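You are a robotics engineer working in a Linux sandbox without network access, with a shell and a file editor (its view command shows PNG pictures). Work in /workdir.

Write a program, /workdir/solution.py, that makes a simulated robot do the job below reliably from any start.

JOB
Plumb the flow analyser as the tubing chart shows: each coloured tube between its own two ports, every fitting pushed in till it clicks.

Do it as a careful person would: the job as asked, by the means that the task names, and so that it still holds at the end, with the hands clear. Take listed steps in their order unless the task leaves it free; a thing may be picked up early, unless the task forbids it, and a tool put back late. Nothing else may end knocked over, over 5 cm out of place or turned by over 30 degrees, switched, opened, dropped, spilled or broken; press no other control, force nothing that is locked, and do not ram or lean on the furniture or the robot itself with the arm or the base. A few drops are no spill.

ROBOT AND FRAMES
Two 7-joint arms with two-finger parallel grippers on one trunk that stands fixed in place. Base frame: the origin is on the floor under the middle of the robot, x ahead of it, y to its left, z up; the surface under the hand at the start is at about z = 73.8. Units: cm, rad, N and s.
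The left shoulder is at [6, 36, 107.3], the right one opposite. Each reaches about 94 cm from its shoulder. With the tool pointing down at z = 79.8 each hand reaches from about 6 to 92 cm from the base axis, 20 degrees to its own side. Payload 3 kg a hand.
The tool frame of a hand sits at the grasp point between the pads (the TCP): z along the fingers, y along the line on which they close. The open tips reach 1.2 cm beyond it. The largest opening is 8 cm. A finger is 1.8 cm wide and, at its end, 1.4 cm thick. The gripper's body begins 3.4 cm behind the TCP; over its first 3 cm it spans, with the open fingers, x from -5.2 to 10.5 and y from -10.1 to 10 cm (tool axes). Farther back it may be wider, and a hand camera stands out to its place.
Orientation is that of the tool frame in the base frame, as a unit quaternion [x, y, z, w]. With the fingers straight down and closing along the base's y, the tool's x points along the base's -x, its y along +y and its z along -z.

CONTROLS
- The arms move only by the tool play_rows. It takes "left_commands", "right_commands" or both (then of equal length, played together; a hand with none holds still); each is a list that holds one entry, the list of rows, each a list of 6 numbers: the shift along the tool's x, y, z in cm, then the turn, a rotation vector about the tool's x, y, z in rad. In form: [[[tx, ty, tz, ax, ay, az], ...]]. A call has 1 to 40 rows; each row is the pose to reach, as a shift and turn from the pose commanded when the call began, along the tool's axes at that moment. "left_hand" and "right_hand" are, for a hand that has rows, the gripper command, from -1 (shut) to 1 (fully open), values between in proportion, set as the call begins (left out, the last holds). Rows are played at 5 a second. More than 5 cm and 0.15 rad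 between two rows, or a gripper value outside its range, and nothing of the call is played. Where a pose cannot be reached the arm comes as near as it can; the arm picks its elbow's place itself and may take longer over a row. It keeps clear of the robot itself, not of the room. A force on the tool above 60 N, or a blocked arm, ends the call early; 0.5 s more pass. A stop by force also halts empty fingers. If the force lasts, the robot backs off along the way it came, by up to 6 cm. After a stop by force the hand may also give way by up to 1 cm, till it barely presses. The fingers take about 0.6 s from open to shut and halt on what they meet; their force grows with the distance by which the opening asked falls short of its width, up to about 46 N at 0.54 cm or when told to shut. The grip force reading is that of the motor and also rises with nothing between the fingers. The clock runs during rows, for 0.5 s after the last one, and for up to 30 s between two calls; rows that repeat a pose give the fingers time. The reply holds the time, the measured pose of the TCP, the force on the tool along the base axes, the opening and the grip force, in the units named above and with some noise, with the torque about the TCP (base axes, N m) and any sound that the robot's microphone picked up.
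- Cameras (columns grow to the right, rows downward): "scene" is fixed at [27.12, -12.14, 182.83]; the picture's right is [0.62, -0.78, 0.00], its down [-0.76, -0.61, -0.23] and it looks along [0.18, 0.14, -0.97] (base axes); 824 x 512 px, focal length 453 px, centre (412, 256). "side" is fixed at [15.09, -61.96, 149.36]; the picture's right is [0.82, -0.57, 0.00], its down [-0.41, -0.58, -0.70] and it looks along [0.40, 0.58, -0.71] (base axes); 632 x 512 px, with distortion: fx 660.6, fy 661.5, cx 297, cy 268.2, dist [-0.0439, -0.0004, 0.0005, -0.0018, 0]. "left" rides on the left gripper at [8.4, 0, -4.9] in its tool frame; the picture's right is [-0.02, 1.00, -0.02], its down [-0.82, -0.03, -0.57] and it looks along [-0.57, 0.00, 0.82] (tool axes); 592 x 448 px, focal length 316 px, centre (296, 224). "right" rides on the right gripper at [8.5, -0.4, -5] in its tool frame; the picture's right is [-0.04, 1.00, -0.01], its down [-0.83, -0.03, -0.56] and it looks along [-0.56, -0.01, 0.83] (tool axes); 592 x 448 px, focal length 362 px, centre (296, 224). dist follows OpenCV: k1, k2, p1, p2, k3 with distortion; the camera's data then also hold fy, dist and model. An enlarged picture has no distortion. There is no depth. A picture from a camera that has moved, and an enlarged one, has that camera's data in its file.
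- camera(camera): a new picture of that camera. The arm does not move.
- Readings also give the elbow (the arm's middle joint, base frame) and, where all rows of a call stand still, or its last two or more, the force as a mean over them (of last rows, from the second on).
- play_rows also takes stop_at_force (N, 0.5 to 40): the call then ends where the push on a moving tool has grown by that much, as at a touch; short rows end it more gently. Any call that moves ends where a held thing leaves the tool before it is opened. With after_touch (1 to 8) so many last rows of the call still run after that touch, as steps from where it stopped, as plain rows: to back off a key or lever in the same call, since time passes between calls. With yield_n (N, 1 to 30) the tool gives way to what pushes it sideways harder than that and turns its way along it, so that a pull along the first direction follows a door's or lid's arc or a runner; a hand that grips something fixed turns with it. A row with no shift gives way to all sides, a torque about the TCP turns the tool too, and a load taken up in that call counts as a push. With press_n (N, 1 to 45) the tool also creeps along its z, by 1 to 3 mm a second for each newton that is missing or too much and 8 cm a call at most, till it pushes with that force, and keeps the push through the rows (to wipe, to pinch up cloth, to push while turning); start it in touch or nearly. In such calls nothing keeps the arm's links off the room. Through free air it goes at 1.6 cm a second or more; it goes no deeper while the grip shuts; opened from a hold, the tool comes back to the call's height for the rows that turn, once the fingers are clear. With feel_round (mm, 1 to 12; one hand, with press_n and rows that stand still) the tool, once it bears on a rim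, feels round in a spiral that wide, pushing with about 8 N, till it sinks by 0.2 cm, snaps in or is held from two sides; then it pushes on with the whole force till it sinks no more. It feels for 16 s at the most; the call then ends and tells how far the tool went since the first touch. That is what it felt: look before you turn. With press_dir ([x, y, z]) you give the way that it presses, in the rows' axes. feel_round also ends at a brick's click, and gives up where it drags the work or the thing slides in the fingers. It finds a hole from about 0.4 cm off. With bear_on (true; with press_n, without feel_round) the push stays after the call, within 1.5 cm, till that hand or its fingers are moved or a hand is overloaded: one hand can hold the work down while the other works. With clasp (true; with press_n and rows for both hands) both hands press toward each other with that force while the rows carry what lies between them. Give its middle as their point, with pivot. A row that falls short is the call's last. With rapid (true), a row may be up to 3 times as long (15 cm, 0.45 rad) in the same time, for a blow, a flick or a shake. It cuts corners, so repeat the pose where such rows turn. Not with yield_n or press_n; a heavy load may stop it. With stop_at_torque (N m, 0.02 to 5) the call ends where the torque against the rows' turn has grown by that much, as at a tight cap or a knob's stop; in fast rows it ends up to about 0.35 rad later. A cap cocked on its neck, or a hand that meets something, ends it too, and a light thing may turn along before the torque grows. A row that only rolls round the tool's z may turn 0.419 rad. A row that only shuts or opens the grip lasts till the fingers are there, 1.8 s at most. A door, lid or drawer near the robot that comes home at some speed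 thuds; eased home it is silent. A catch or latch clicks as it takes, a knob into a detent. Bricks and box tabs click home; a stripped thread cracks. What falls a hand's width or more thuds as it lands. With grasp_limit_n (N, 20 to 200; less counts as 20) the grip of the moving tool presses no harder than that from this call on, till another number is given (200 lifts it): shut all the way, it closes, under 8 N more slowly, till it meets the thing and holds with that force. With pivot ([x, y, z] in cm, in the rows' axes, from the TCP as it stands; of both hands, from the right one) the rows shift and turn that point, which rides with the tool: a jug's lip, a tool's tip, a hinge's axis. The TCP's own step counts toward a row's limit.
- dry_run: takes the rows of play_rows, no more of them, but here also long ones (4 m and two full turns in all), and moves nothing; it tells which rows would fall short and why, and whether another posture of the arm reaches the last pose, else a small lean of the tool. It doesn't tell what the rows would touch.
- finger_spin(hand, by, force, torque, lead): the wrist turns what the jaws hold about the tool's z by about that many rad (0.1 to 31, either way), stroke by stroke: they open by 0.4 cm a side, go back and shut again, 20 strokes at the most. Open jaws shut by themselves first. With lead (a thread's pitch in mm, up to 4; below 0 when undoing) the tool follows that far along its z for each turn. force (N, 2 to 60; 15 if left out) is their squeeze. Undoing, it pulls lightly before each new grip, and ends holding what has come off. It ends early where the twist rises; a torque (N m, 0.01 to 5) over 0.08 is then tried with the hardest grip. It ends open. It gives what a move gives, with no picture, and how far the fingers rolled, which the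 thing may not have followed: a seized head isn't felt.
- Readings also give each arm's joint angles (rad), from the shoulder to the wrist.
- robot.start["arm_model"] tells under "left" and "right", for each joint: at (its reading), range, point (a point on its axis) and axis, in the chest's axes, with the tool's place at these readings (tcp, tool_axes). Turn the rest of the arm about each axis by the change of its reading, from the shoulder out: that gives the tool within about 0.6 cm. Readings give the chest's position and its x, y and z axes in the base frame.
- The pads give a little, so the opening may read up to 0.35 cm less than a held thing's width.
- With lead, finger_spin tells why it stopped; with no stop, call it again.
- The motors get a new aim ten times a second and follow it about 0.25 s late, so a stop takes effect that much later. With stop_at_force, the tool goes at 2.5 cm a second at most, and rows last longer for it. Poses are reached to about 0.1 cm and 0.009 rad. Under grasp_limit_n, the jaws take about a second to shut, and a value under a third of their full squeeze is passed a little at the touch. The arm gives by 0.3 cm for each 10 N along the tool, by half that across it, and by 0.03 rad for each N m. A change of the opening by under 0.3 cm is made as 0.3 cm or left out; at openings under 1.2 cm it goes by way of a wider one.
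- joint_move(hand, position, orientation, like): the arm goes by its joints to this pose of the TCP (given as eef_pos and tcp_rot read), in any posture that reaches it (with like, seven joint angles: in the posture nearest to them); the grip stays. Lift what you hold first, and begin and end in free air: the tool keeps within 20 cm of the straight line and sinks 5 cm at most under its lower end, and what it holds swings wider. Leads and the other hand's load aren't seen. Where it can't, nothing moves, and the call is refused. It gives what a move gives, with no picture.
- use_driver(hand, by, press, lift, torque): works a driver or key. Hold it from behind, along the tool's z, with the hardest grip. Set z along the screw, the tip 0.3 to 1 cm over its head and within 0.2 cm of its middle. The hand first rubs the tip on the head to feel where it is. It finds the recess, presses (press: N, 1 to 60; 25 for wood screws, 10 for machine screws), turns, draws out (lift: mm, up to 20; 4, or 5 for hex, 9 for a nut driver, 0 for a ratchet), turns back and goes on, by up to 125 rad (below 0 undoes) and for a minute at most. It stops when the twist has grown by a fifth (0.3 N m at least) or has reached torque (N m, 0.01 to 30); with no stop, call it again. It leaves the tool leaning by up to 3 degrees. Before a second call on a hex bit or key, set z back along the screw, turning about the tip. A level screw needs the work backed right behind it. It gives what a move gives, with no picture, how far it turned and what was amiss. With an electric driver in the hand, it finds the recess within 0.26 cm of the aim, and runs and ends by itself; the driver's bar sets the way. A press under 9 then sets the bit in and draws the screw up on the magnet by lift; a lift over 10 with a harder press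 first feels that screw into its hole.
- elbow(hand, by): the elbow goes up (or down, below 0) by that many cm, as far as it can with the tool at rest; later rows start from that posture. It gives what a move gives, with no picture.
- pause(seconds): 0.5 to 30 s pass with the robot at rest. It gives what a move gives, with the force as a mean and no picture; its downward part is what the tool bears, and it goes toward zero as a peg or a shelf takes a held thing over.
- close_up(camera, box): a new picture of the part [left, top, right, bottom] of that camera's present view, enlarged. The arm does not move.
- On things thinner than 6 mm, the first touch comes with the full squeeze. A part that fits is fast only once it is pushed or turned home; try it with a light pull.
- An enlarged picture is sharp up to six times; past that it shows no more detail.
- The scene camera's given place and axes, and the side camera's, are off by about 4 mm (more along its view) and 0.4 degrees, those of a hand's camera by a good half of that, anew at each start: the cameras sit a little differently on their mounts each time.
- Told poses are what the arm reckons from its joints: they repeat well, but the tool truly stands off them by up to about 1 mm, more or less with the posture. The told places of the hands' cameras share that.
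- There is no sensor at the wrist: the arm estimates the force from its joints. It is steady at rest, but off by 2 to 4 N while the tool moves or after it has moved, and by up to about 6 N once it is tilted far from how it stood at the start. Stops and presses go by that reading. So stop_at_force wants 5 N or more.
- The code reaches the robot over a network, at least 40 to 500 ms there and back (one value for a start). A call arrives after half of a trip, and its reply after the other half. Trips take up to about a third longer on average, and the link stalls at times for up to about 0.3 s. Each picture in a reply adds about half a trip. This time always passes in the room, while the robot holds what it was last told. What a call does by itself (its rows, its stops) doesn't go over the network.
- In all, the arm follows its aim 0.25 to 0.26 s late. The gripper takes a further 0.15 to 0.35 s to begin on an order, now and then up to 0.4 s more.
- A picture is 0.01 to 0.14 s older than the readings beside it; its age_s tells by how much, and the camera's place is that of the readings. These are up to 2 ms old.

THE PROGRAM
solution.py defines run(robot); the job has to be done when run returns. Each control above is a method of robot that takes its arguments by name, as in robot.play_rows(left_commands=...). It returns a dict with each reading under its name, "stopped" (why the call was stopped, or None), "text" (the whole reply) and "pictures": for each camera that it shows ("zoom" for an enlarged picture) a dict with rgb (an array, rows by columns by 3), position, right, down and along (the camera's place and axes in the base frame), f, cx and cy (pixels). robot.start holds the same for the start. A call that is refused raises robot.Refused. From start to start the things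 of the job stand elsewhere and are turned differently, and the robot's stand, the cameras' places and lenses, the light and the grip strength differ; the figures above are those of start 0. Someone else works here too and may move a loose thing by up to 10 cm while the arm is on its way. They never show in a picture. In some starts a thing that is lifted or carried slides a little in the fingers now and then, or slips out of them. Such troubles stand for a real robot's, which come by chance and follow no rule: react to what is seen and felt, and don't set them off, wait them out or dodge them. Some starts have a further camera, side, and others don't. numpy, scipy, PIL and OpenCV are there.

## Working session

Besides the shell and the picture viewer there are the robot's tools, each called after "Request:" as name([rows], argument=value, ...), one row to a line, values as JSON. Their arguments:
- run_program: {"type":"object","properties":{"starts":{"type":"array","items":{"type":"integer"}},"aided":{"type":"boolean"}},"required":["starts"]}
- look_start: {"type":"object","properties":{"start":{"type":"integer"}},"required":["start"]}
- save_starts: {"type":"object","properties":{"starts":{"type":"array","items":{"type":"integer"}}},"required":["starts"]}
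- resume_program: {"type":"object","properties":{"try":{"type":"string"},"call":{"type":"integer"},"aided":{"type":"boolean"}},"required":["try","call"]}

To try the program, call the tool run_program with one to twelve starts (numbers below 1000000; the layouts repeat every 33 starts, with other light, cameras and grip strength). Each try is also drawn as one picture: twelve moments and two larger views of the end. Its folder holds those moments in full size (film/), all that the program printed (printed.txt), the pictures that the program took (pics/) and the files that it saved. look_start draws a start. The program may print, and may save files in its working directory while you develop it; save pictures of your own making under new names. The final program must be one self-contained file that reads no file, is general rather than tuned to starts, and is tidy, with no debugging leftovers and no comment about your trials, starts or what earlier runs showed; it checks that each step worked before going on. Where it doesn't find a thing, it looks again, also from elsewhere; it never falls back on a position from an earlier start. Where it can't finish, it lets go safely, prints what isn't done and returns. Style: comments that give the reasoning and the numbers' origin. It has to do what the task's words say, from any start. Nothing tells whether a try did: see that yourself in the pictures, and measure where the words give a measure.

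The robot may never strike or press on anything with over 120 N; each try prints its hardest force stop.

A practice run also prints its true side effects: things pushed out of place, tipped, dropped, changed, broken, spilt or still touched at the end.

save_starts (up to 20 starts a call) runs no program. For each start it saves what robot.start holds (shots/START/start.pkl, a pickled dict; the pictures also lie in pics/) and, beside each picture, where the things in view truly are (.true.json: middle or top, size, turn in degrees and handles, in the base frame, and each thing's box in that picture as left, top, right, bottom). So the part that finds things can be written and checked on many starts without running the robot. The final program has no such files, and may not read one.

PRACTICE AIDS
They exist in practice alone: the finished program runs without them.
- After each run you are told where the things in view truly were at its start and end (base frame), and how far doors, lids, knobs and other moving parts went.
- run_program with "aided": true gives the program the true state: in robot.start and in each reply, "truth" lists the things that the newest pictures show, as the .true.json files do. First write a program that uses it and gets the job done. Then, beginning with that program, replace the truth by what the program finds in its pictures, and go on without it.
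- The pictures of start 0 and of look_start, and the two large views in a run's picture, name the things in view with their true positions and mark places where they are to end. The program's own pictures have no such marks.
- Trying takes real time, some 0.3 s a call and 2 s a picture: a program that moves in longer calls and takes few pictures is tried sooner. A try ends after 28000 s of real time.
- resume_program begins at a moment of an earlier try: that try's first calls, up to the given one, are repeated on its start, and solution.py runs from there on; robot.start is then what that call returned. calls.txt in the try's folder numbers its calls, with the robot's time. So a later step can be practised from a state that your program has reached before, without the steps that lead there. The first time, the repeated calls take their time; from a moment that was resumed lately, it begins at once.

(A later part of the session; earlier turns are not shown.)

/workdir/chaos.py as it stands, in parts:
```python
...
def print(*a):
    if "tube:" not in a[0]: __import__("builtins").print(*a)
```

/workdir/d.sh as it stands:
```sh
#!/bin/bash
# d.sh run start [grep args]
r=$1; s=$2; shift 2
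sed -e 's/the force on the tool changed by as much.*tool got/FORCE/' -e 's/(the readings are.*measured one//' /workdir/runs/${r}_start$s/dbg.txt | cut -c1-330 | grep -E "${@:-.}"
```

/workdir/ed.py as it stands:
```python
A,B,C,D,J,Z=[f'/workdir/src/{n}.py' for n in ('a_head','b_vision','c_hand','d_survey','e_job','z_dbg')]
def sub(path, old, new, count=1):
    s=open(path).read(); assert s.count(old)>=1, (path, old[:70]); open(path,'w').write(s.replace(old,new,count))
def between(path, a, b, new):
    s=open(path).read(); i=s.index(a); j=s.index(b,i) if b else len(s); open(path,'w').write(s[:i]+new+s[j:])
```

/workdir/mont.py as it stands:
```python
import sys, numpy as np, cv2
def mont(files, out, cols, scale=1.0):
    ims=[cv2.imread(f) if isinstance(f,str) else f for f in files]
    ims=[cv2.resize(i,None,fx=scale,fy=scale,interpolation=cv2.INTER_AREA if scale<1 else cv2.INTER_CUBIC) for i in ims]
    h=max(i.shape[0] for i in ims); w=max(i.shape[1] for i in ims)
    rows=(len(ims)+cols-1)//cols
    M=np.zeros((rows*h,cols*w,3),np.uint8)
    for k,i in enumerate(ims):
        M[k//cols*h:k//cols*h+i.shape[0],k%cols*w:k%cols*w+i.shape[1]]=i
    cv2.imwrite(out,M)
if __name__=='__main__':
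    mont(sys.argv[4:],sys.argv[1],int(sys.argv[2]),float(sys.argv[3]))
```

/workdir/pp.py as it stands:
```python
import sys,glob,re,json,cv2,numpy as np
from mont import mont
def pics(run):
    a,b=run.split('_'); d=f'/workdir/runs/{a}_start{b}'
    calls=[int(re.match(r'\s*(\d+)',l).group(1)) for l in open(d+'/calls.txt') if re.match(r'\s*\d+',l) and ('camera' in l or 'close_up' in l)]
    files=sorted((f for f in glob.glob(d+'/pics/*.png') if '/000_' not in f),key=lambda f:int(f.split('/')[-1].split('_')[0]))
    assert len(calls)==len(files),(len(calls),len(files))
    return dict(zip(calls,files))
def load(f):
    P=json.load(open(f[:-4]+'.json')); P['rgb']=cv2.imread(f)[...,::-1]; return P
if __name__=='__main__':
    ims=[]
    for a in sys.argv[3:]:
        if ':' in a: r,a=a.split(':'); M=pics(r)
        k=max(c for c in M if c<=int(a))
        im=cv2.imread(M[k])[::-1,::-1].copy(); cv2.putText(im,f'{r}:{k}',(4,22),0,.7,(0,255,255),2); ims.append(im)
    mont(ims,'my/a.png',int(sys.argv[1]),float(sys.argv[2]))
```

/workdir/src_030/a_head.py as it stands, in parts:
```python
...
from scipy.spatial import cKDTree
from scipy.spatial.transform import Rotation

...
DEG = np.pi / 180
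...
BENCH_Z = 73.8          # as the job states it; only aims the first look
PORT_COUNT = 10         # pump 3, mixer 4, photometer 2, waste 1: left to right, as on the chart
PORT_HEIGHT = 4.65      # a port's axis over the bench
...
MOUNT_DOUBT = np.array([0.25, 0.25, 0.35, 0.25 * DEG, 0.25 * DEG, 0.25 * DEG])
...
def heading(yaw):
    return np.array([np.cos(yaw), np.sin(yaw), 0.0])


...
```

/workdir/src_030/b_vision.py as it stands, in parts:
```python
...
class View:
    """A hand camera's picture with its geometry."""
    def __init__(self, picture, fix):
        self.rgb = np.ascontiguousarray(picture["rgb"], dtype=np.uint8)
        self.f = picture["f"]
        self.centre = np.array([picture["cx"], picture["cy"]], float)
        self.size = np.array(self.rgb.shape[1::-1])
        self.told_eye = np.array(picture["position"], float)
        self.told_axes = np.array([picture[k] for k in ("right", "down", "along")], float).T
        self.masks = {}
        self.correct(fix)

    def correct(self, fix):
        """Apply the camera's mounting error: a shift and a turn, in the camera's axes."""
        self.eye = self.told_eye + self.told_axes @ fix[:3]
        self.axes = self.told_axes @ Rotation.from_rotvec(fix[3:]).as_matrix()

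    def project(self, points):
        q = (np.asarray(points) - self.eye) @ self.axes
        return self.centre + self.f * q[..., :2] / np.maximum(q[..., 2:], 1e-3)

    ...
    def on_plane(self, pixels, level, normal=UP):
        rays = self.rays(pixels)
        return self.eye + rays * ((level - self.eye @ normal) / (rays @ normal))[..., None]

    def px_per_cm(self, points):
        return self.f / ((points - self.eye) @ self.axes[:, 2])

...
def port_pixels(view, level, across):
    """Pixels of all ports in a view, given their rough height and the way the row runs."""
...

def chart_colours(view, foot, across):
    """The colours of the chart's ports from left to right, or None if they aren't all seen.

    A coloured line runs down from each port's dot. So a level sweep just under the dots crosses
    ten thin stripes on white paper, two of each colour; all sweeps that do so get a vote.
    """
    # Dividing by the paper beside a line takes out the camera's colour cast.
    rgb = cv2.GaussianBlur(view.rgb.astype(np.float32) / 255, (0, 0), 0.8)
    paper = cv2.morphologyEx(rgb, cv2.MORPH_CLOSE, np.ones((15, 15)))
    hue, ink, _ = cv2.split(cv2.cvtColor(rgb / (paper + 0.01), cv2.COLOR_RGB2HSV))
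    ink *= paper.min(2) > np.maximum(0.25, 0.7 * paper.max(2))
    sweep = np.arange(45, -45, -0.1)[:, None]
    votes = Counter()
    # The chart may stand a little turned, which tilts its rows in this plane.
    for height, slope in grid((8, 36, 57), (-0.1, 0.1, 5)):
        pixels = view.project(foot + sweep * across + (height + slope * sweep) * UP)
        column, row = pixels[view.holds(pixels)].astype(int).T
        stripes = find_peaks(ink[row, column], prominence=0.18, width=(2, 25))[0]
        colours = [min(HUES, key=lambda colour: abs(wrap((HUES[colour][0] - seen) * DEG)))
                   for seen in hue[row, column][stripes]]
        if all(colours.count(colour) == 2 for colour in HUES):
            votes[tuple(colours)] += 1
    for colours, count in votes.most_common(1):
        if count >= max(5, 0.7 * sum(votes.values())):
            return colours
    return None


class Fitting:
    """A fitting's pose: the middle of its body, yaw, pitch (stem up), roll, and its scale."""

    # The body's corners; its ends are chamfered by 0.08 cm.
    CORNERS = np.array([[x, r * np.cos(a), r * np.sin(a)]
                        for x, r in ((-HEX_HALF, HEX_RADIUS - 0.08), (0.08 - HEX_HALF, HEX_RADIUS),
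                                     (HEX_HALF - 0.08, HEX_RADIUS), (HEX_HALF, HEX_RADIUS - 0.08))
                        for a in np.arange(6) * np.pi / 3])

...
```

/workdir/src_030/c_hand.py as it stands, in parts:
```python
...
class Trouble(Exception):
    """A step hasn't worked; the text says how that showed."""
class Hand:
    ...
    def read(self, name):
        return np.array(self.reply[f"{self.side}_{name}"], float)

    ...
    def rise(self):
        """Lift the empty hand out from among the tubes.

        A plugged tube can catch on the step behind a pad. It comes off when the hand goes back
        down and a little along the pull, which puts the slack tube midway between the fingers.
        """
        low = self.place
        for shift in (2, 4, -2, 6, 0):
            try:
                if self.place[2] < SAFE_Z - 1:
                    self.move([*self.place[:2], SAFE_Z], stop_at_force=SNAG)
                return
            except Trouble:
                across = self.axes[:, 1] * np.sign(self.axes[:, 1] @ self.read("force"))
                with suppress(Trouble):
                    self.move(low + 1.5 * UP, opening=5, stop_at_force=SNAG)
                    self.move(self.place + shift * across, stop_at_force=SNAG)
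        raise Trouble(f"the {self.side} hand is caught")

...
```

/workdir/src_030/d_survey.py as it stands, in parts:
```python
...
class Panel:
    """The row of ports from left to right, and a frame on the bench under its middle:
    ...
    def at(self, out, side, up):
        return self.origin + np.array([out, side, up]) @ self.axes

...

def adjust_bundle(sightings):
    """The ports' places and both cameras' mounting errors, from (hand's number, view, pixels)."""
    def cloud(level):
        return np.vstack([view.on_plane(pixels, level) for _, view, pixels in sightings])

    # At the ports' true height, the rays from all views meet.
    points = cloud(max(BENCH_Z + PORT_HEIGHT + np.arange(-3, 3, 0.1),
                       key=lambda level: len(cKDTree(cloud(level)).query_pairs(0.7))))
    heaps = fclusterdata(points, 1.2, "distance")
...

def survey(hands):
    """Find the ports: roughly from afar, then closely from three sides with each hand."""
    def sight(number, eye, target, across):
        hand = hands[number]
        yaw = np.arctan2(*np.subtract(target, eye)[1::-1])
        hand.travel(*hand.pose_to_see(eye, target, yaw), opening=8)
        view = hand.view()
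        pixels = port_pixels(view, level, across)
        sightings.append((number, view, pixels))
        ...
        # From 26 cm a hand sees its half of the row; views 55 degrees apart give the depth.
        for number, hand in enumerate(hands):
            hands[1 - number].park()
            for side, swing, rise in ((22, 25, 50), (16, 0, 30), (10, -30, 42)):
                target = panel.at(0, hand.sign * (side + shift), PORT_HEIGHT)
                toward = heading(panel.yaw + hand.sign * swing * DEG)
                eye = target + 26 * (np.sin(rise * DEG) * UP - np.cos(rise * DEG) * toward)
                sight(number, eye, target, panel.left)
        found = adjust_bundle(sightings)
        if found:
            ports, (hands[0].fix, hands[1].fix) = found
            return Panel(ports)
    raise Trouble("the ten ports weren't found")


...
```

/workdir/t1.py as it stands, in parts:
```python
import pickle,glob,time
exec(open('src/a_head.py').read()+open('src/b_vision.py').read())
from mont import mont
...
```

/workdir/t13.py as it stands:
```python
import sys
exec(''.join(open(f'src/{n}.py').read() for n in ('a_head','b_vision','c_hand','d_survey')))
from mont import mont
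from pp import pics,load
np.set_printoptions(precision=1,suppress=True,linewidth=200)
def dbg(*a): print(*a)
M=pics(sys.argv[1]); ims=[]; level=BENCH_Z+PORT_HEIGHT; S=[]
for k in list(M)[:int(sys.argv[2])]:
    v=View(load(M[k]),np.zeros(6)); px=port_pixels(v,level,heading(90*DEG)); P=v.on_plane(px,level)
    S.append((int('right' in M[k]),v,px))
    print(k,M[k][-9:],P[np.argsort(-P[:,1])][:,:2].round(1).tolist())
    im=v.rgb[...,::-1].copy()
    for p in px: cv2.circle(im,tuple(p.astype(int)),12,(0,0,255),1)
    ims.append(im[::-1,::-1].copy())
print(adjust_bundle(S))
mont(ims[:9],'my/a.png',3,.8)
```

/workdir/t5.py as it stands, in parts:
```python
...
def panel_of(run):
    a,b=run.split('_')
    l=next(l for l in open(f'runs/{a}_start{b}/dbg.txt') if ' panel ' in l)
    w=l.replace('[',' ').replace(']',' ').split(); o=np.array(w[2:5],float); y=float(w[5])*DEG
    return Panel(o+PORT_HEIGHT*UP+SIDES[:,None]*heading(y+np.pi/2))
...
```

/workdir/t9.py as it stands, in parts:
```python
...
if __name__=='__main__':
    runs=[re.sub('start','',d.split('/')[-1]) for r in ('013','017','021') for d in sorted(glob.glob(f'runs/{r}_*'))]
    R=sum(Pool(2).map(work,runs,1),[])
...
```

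View /workdir/my/a.png

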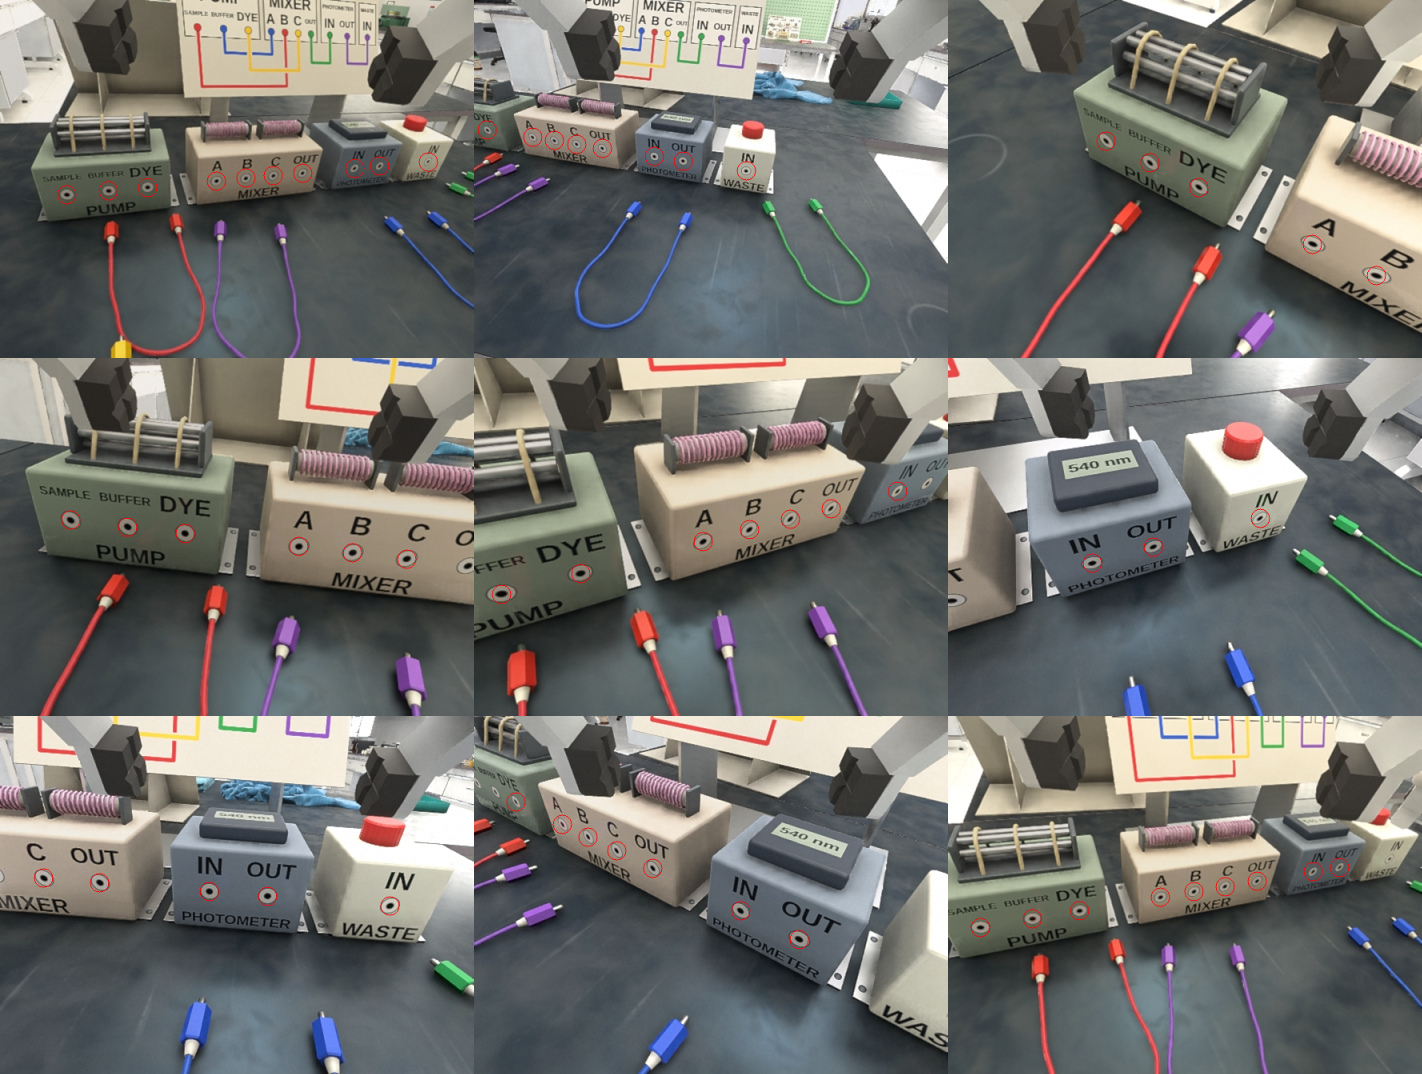

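```bash
cd /workdir && cat > e4.py <<'E'
from ed import *
between(D,'def adjust_bundle(','def survey(','''def gather_ports(sightings):
    """The ports' rough places, and the sightings with the number of the port at each pixel."""
    def cloud(hand, level):
        return np.vstack([view.on_plane(pixels, level)
                          for number, view, pixels in sightings if number == hand])

    # One camera's rays all meet at the ports' height. Each camera gets a height of its own,
    # since in slanting views its mounting error would else shift the ports by up to 2 cm.
    levels = [max(BENCH_Z + PORT_HEIGHT + np.arange(-4, 4, 0.1),
                  key=lambda level: np.exp(-pdist(cloud(hand, level)) / 0.5).sum())
              for hand in (0, 1)]
    seen = [view.on_plane(pixels, levels[hand]) for hand, view, pixels in sightings]
    points = np.vstack(seen)
    # Ports are at least 4.5 cm apart, and each is seen more often than any stray spot.
    heaps = fclusterdata(points[:, :2], 3, "distance", method="average")
    ranked = Counter(heaps).most_common() + [(None, 1)] * (PORT_COUNT + 1)
    if ranked[PORT_COUNT - 1][1] <= ranked[PORT_COUNT][1]:
        raise Trouble("the ten ports weren't found")
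    ports = np.array([np.median(points[heaps == heap], axis=0) for heap, _ in ranked[:PORT_COUNT]])
    matched = []
    for (hand, view, pixels), places in zip(sightings, seen):
        gaps, owners = cKDTree(ports[:, :2]).query(places[:, :2])
        matched.append((hand, view, pixels[gaps < 2], owners[gaps < 2]))
    return ports, matched


def adjust_bundle(sightings):
    """The ports' places and both cameras' mounting errors, from (hand's number, view, pixels)."""
    ports, matched = gather_ports(sightings)
    design = np.column_stack([np.ones(PORT_COUNT), ports[:, 1]])

    def misfit(numbers):
        fixes, places = numbers[:12].reshape(2, 6), numbers[12:].reshape(-1, 3)
        errors = []
        for hand, view, pixels, owners in matched:
            view.correct(fixes[hand] * MOUNT_DOUBT)
            seen = places[owners]
            errors.append((view.project(seen) - pixels) / view.px_per_cm(seen)[:, None])
        # A sighting is as good as the arm's pose, 0.05 cm; the row is straight and level.
        bow = places[:, 0] - design @ np.linalg.lstsq(design, places[:, 0], rcond=None)[0]
        return np.concatenate([np.vstack(errors).ravel() / 0.05, numbers[:12],
                               bow / 0.1, (places[:, 2] - places[:, 2].mean()) / 0.1])

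    numbers = least_squares(misfit, np.append(np.zeros(12), ports), loss="soft_l1", f_scale=2).x
    dbg("bundle", [len(s[2]) for s in sightings], "rms", np.std(misfit(numbers)), numbers[:12])  #DBG
    if np.mean(np.abs(misfit(numbers)) < 3) < 0.9:
        raise Trouble("the views of the ports don't agree")
    return numbers[12:].reshape(-1, 3), numbers[:12].reshape(2, 6) * MOUNT_DOUBT


''')
sub(D,'''        found = adjust_bundle(sightings)
        if found:
            ports, (hands[0].fix, hands[1].fix) = found
            return Panel(ports)
''','''        with suppress(Trouble):
            ports, (hands[0].fix, hands[1].fix) = adjust_bundle(sightings)
            return Panel(ports)
''')
sub(A,'''from scipy.spatial.transform''','''from scipy.spatial.distance import pdist
from scipy.spatial.transform''')
E
python3 e4.py; cat > t14.py <<'E'
import sys,glob,re,pickle,os
exec(''.join(open(f'src/{n}.py').read() for n in ('a_head','b_vision','c_hand','d_survey')))
from pp import pics,load
np.set_printoptions(precision=1,suppress=True,linewidth=200)
L=[]
def dbg(*a): L.append(a)
runs=[re.sub('start','',d.split('/')[-1]) for r in ('017','021','025','030','031') for d in sorted(glob.glob(f'runs/{r}_*'))]
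F=[]
for run in runs:
    M=pics(run); S=[]; level=BENCH_Z+PORT_HEIGHT
    for k in list(M)[:8]:
        v=View(load(M[k]),np.zeros(6)); S.append((int('right' in M[k]),v,port_pixels(v,level,heading(90*DEG))))
    try:
        rough,matched=gather_ports(S)
        cnt=np.bincount(np.concatenate([m[3] for m in matched]))
        ports,fix=adjust_bundle(S); F.append(fix/MOUNT_DOUBT)
        P=Panel(ports); ch=None
        if run!='031_27':
            k=list(M)[8]; ch=chart_colours(View(load(M[k]),fix[int('right' in M[k])]),P.at(-20,0,0),P.left)
        print(run,'n',sum(len(s[2]) for s in S),cnt.sum(),'min',cnt.min(),f'rms {L[-1][3]:.2f} off {np.abs(rough-ports).max():.1f} fix {np.abs(fix/MOUNT_DOUBT).max():.1f}',ch and ''.join(c[0] for c in ch))
    except Trouble as e: print(run,e)
F=np.vstack(F); print(F.std(0).round(2).tolist()); print(F[2*runs.index('031_27'):][:2])
E
time python3 t14.py
```

```text
017_35 n 50 50 min 3 rms 0.26 off 0.2 fix 1.1 rbybryggpp
017_37 n 51 51 min 3 rms 0.21 off 0.2 fix 0.9 rbybryggpp
017_38 n 50 50 min 3 rms 0.41 off 0.3 fix 1.4 rbybryggpp
017_39 n 52 52 min 3 rms 0.22 off 0.2 fix 1.0 rbybryggpp
017_40 n 55 55 min 3 rms 0.22 off 0.3 fix 0.9 rbybryggpp
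017_41 n 54 54 min 3 rms 0.30 off 0.4 fix 1.1 rbybryggpp
017_42 n 50 50 min 3 rms 0.15 off 0.2 fix 0.5 rbybryggpp
017_43 n 50 50 min 3 rms 0.42 off 0.3 fix 2.3 rbybryggpp
017_44 n 50 50 min 3 rms 0.21 off 0.2 fix 0.6 rbybryggpp
017_45 n 49 49 min 3 rms 0.23 off 0.2 fix 0.9 rbybryggpp
017_46 n 53 53 min 3 rms 0.22 off 0.3 fix 1.0 rbybryggpp
017_48 n 52 52 min 3 rms 0.33 off 0.5 fix 1.5 rbybryggpp
021_33 n 51 51 min 3 rms 0.34 off 0.4 fix 1.0 rbybryggpp
021_34 n 53 53 min 3 rms 0.27 off 0.3 fix 1.1 rbybryggpp
021_36 n 55 55 min 3 rms 0.26 off 0.2 fix 0.6 rbybryggpp
021_47 n 53 53 min 3 rms 0.19 off 0.3 fix 0.9 None
021_49 n 49 49 min 3 rms 0.30 off 0.4 fix 1.9 rbybryggpp
021_50 n 52 52 min 3 rms 0.24 off 0.2 fix 1.1 rbybryggpp
021_51 n 49 49 min 3 rms 0.26 off 0.2 fix 1.1 rbybryggpp
021_52 n 51 51 min 2 rms 0.22 off 0.2 fix 1.1 rbybryggpp
025_101 n 57 57 min 3 rms 0.17 off 0.2 fix 0.7 rbybryggpp
025_114 n 50 50 min 3 rms 0.21 off 0.2 fix 1.1 rbybryggpp
025_34 n 51 51 min 3 rms 0.29 off 0.3 fix 1.2 None
025_69 n 48 48 min 3 rms 0.23 off 0.2 fix 0.7 rbybryggpp
025_70 the ten ports weren't found
025_72 n 52 52 min 4 rms 0.24 off 0.3 fix 1.1 None
025_73 n 52 52 min 3 rms 0.28 off 0.2 fix 1.0 rbybryggpp
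025_74 n 53 53 min 3 rms 0.24 off 0.3 fix 1.5 rbybryggpp
025_75 the ten ports weren't found
025_77 n 52 52 min 3 rms 0.25 off 0.2 fix 0.9 rbybryggpp
025_80 n 48 48 min 3 rms 0.20 off 0.2 fix 0.8 rbybryggpp
025_82 n 53 53 min 3 rms 0.27 off 0.6 fix 1.3 rbybryggpp
030_102 n 53 53 min 3 rms 0.24 off 0.2 fix 1.8 rbybryggpp
030_105 n 46 46 min 3 rms 0.25 off 0.4 fix 1.2 rbybryggpp
030_110 n 51 51 min 3 rms 0.25 off 0.3 fix 1.3 rbybryggpp
030_66 n 50 50 min 3 rms 0.23 off 0.1 fix 1.2 rbybryggpp
030_67 n 56 56 min 4 rms 0.27 off 0.3 fix 1.1 rbybryggpp
030_71 n 54 54 min 3 rms 0.29 off 0.3 fix 1.4 rbybryggpp
030_76 n 50 50 min 3 rms 0.31 off 0.6 fix 1.7 rbybryggpp
030_78 n 52 52 min 3 rms 0.22 off 0.3 fix 1.0 None
030_79 n 58 58 min 4 rms 0.31 off 0.3 fix 1.5 rbybryggpp
030_83 n 48 48 min 3 rms 0.31 off 0.3 fix 1.1 rbybryggpp
030_84 n 56 56 min 3 rms 0.31 off 0.6 fix 1.8 rbybryggpp
030_85 n 51 51 min 4 rms 0.24 off 0.2 fix 1.3 rbybryggpp
031_20 n 55 55 min 4 rms 0.21 off 0.2 fix 1.1 rbybryggpp
031_21 n 52 52 min 3 rms 0.22 off 0.3 fix 1.0 rbybryggpp
031_22 n 51 51 min 3 rms 0.29 off 0.3 fix 1.2 rbybryggpp
031_23 n 54 54 min 3 rms 0.21 off 0.2 fix 1.1 rbybryggpp
031_24 n 55 55 min 3 rms 0.30 off 0.2 fix 1.1 rbybryggpp
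031_25 n 52 52 min 3 rms 0.29 off 0.2 fix 1.1 rbybryggpp
031_26 n 49 49 min 3 rms 0.28 off 0.2 fix 1.2 rbybryggpp
031_27 n 51 51 min 3 rms 0.45 off 0.3 fix 1.6 None
031_28 n 49 49 min 3 rms 0.37 off 0.4 fix 1.8 rbybryggpp
031_29 n 54 54 min 2 rms 0.22 off 0.2 fix 0.9 rbybryggpp
031_30 n 52 52 min 3 rms 0.27 off 0.2 fix 0.9 rbybryggpp
031_31 n 46 46 min 3 rms 0.26 off 0.3 fix 1.2 rbybryggpp
[0.58, 0.54, 0.75, 0.63, 0.59, 0.58]
[[ 0.8 -0.4  0.2 -0.8 -0.1  0.2]
 [-0.3  0.1  0.8 -0.4 -0.6  0.9]]
real	0m45.092s
user	0m48.269s
sys	0m6.750s
```

```bash
cd /workdir && for r in "025 70" "025 75" "021 47" "025 34" "025 72" "030 78"; do echo $r; ./d.sh $r 'bundle|panel' | cut -c1-100; done; python3 t13.py 025_75 8 | cut -c1-200 | head -8; python3 t13.py 025_70 8 | cut -c1-200 | head -8; python3 pp.py 3 0.8 021_47:31 025_34:31 025_72:31 030_78:32 025_70:6 25 025_75:6 22 26
```

```text
025 70
#54 bundle [7,7,4,6,6,5,5,6,7,7,4,6,6,3,3,7] rms 0.31 [0.96 0.45 1.15 -0.50 -0.50 0.22 -0.04 0.40 0.
#60 panel [69.57 1.35 74.25] -1.91 (red,blue,yellow,blue,red,yellow,green,green,purple,purple)
025 75
#54 bundle [7,9,3,5,7,4,5,8,6,9,3,3,7,3,4,6] rms 0.30 [1.23 -0.23 -0.61 -0.25 0.09 0.56 -0.98 -0.01 
#57 panel [67.74 -12.59 73.51] -4.06 (red,blue,yellow,blue,red,yellow,green,green,purple,purple)
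021 47
#28 bundle [8,10,5,7,8,4,5,6] rms 0.20 [0.33 -0.30 0.27 -0.39 -0.65 0.87 -0.42 -0.23 -0.84 -0.38 -0.
#35 panel [70.31 -7.10 73.65] -4.39 (red,blue,yellow,blue,red,yellow,green,green,purple,purple)
025 34
#27 bundle [9,10,4,6,7,4,6,8] rms 0.28 [0.54 0.26 0.94 -1.25 0.88 -0.03 -0.19 -0.91 -0.60 -0.65 0.49
#30 panel [77.79 -2.23 73.38] 4.91 (red,blue,yellow,blue,red,yellow,green,green,purple,purple)
025 72
#83 bundle [10,8,5,7,9,3,5,5,10,7,4,5,6,3,3,7,8,7,7,7,8,5,6,8] rms 0.32 [0.65 0.35 0.28 -1.18 -0.24 
#87 panel [78.55 9.15 73.45] 2.79 (red,blue,yellow,blue,red,yellow,green,green,purple,purple)
030 78
#27 bundle [7,10,5,6,7,4,6,7] rms 0.21 [0.10 -0.28 0.81 -0.15 -0.02 -0.36 -0.99 0.78 -0.70 0.36 0.44
#33 panel [67.80 -14.26 74.91] -5.30 (red,blue,yellow,blue,red,yellow,green,green,purple,purple)
3 _left.png [[69.5, 17.5], [69.2, 12.7], [68.9, 7.8], [68.2, -2.0], [67.9, -6.5], [67.6, -10.9], [67.3, -16.0]]
6 right.png [[69.4, 17.2], [69.0, 12.4], [68.7, 7.5], [68.1, -2.2], [67.8, -6.7], [67.5, -11.2], [67.1, -16.2], [66.4, -26.4], [66.1, -31.6]]
10 _left.png [[69.8, 17.3], [69.5, 12.5], [69.2, 7.7]]
13 _left.png [[69.4, 17.2], [69.1, 12.5], [68.8, 7.7], [67.9, -6.4]]
16 _left.png [[69.4, 17.3], [69.1, 12.5], [68.8, 7.7], [68.1, -2.0], [67.8, -6.4], [67.2, -15.9], [66.5, -25.8]]
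20 right.png [[67.3, -16.1], [66.6, -26.2], [66.3, -31.4], [65.5, -42.7]]
24 right.png [[67.3, -11.1], [67.0, -16.1], [66.3, -26.1], [66.0, -31.4]]
27 right.png [[69.1, 12.4], [68.8, 7.5], [68.1, -2.2], [67.8, -6.7], [67.1, -16.2], [66.5, -26.3], [66.1, -31.6]]
3 _left.png [[70.7, 31.9], [70.6, 26.9], [70.4, 21.8], [70.1, 11.7], [70.0, 7.0], [69.9, 2.3], [69.7, -2.9]]
6 right.png [[70.7, 22.3], [70.4, 12.4], [70.2, 7.8], [70.1, 3.1], [69.9, -2.1], [69.5, -12.4], [69.4, -17.8]]
10 _left.png [[70.8, 31.8], [70.6, 26.7], [70.5, 21.5], [70.2, 11.3]]
13 _left.png [[71.0, 32.0], [70.9, 26.8], [70.7, 21.7], [70.4, 11.4], [70.3, 6.6], [70.1, 1.8]]
16 _left.png [[70.7, 32.1], [70.6, 26.9], [70.4, 21.8], [70.1, 11.5], [69.9, 6.8], [69.8, 2.0]]
20 right.png [[69.8, 3.1], [69.6, -2.2], [69.3, -12.5], [69.1, -18.0], [68.7, -29.6]]
24 right.png [[70.4, 7.8], [70.0, -2.2], [69.7, -12.6], [69.5, -18.1]]
27 right.png [[70.8, 27.5], [70.6, 22.4], [70.1, 7.8], [70.0, 3.1], [69.7, -2.3], [69.5, -12.5], [69.3, -18.0]]Traceback (most recent call last):
  File "/workdir/t13.py", line 15, in <module>
    print(adjust_bundle(S))
          ~~~~~~~~~~~~~^^^
  File "<string>", line 668, in adjust_bundle
  File "<string>", line 657, in gather_ports
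Trouble: the ten ports weren't found
Traceback (most recent call last):
  File "/workdir/t13.py", line 15, in <module>
    print(adjust_bundle(S))
          ~~~~~~~~~~~~~^^^
  File "<string>", line 668, in adjust_bundle
  File "<string>", line 657, in gather_ports
Trouble: the ten ports weren't found
```

View /workdir/my/a.png

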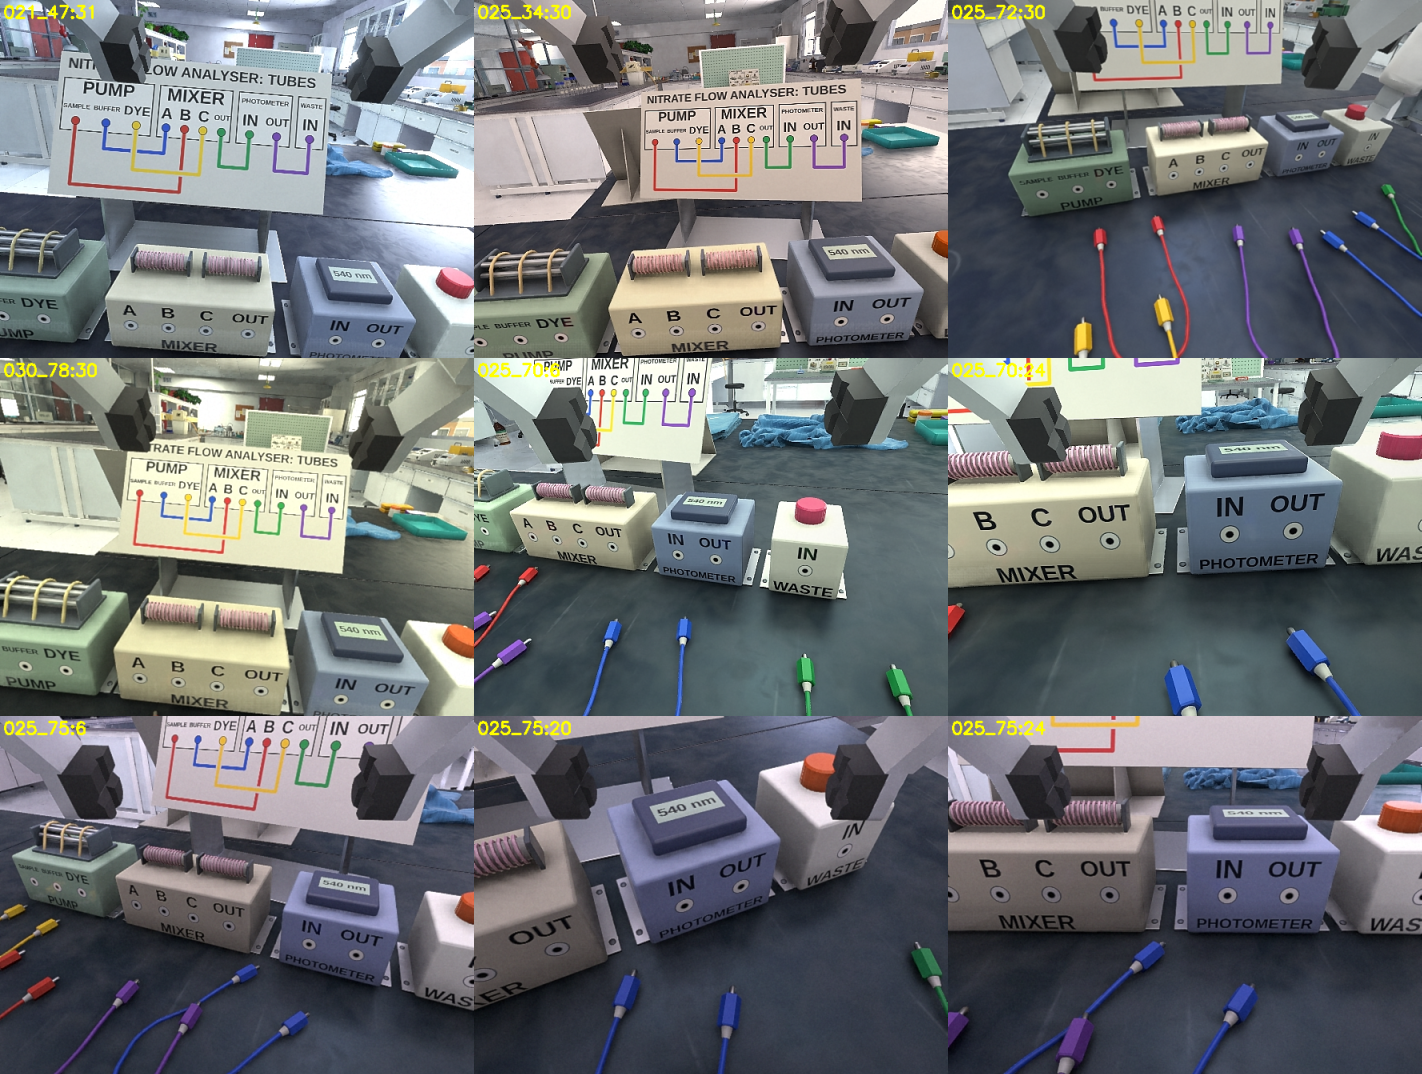

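```bash
cd /workdir && cat > t15.py <<'E'
import sys,glob,re
from t5 import *
src=open('src/b_vision.py').read()
s=src[src.index('def chart_colours'):src.index('class Fitting')].replace("    for colours, count in votes.most_common(1):","    return votes\n    for colours, count in votes.most_common(1):")
exec(s)
runs=[re.sub('start','',d.split('/')[-1]) for r in ('017','021','025','030') for d in sorted(glob.glob(f'runs/{r}_*'))]
out=[]
for run in runs:
    M=pics(run); P=panel_of(run)
    for k,f in list(M.items())[:30]:
        p=json.load(open(f[:-4]+'.json'))
        if k>20 and p['along'][2]>-0.47 and p['position'][2]>P.bench+29.5:
            V=chart_colours(View(load(f),np.zeros(6)),P.at(-20,0,0),P.left)
            out.append((V[tuple('red,blue,yellow,blue,red,yellow,green,green,purple,purple'.split(','))],sum(V.values()),run,k))
print(sorted(out))
E
python3 t15.py; cat > t16.py <<'E'
from t5 import *
ims=[]
for a in sys.argv[1:]:
    run,k=a.split(':'); v=View(load(pics(run)[int(k)]),np.zeros(6))
    rgb = cv2.GaussianBlur(v.rgb.astype(np.float32) / 255, (0, 0), 0.8)
    paper = cv2.morphologyEx(rgb, cv2.MORPH_CLOSE, np.ones((15, 15)))
    hue, ink, _ = cv2.split(cv2.cvtColor(rgb / (paper + 0.01), cv2.COLOR_RGB2HSV))
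    ink *= paper.min(2) > np.maximum(0.25, 0.7 * paper.max(2))
    im=cv2.cvtColor(np.dstack([hue,np.ones_like(hue),np.where(ink>.18,1,ink*2).astype(np.float32)]),cv2.COLOR_HSV2BGR)
    ims+=[(im*255).astype(np.uint8)[::-1,::-1].copy()]
mont(ims,'my/a.png',2,1)
E
python3 t16.py 021_47:31 030_78:30 025_34:30 025_70:57
```

```text
[(4, 4, '021_36', 31), (4, 4, '030_78', 33), (4, 5, '030_78', 30), (4, 6, '021_47', 31), (5, 6, '025_72', 87), (7, 7, '030_102', 30), (7, 8, '030_76', 31), (8, 8, '030_105', 30), (8, 9, '017_42', 30), (9, 11, '017_44', 31), (10, 11, '021_47', 35), (10, 11, '030_85', 30), (10, 12, '025_74', 32), (10, 13, '017_45', 30), (10, 13, '017_48', 31), (11, 11, '017_43', 31), (11, 14, '025_70', 60), (11, 15, '021_34', 30), (11, 16, '025_34', 30), (12, 12, '021_52', 31), (12, 12, '030_66', 29), (13, 13, '021_33', 30), (13, 14, '025_69', 33), (13, 15, '025_77', 32), (13, 16, '017_39', 31), (14, 15, '030_84', 32), (15, 16, '017_37', 30), (15, 20, '017_46', 30), (16, 17, '017_41', 31), (16, 19, '030_110', 31), (17, 18, '025_80', 31), (17, 18, '030_79', 32), (18, 19, '025_114', 31), (20, 21, '025_101', 31), (20, 21, '025_75', 57), (20, 22, '017_38', 30), (21, 21, '017_35', 29), (21, 21, '021_50', 31), (21, 21, '025_82', 30), (21, 22, '021_49', 29), (21, 23, '017_40', 31), (22, 25, '030_67', 30), (23, 24, '030_71', 30), (27, 29, '025_73', 32), (28, 29, '021_51', 31), (30, 31, '030_83', 30)]Traceback (most recent call last):
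  File "/workdir/t16.py", line 4, in <module>
    run,k=a.split(':'); v=View(load(pics(run)[int(k)]),np.zeros(6))
                                    ~~~~~~~~~^^^^^^^^
KeyError: 57
```

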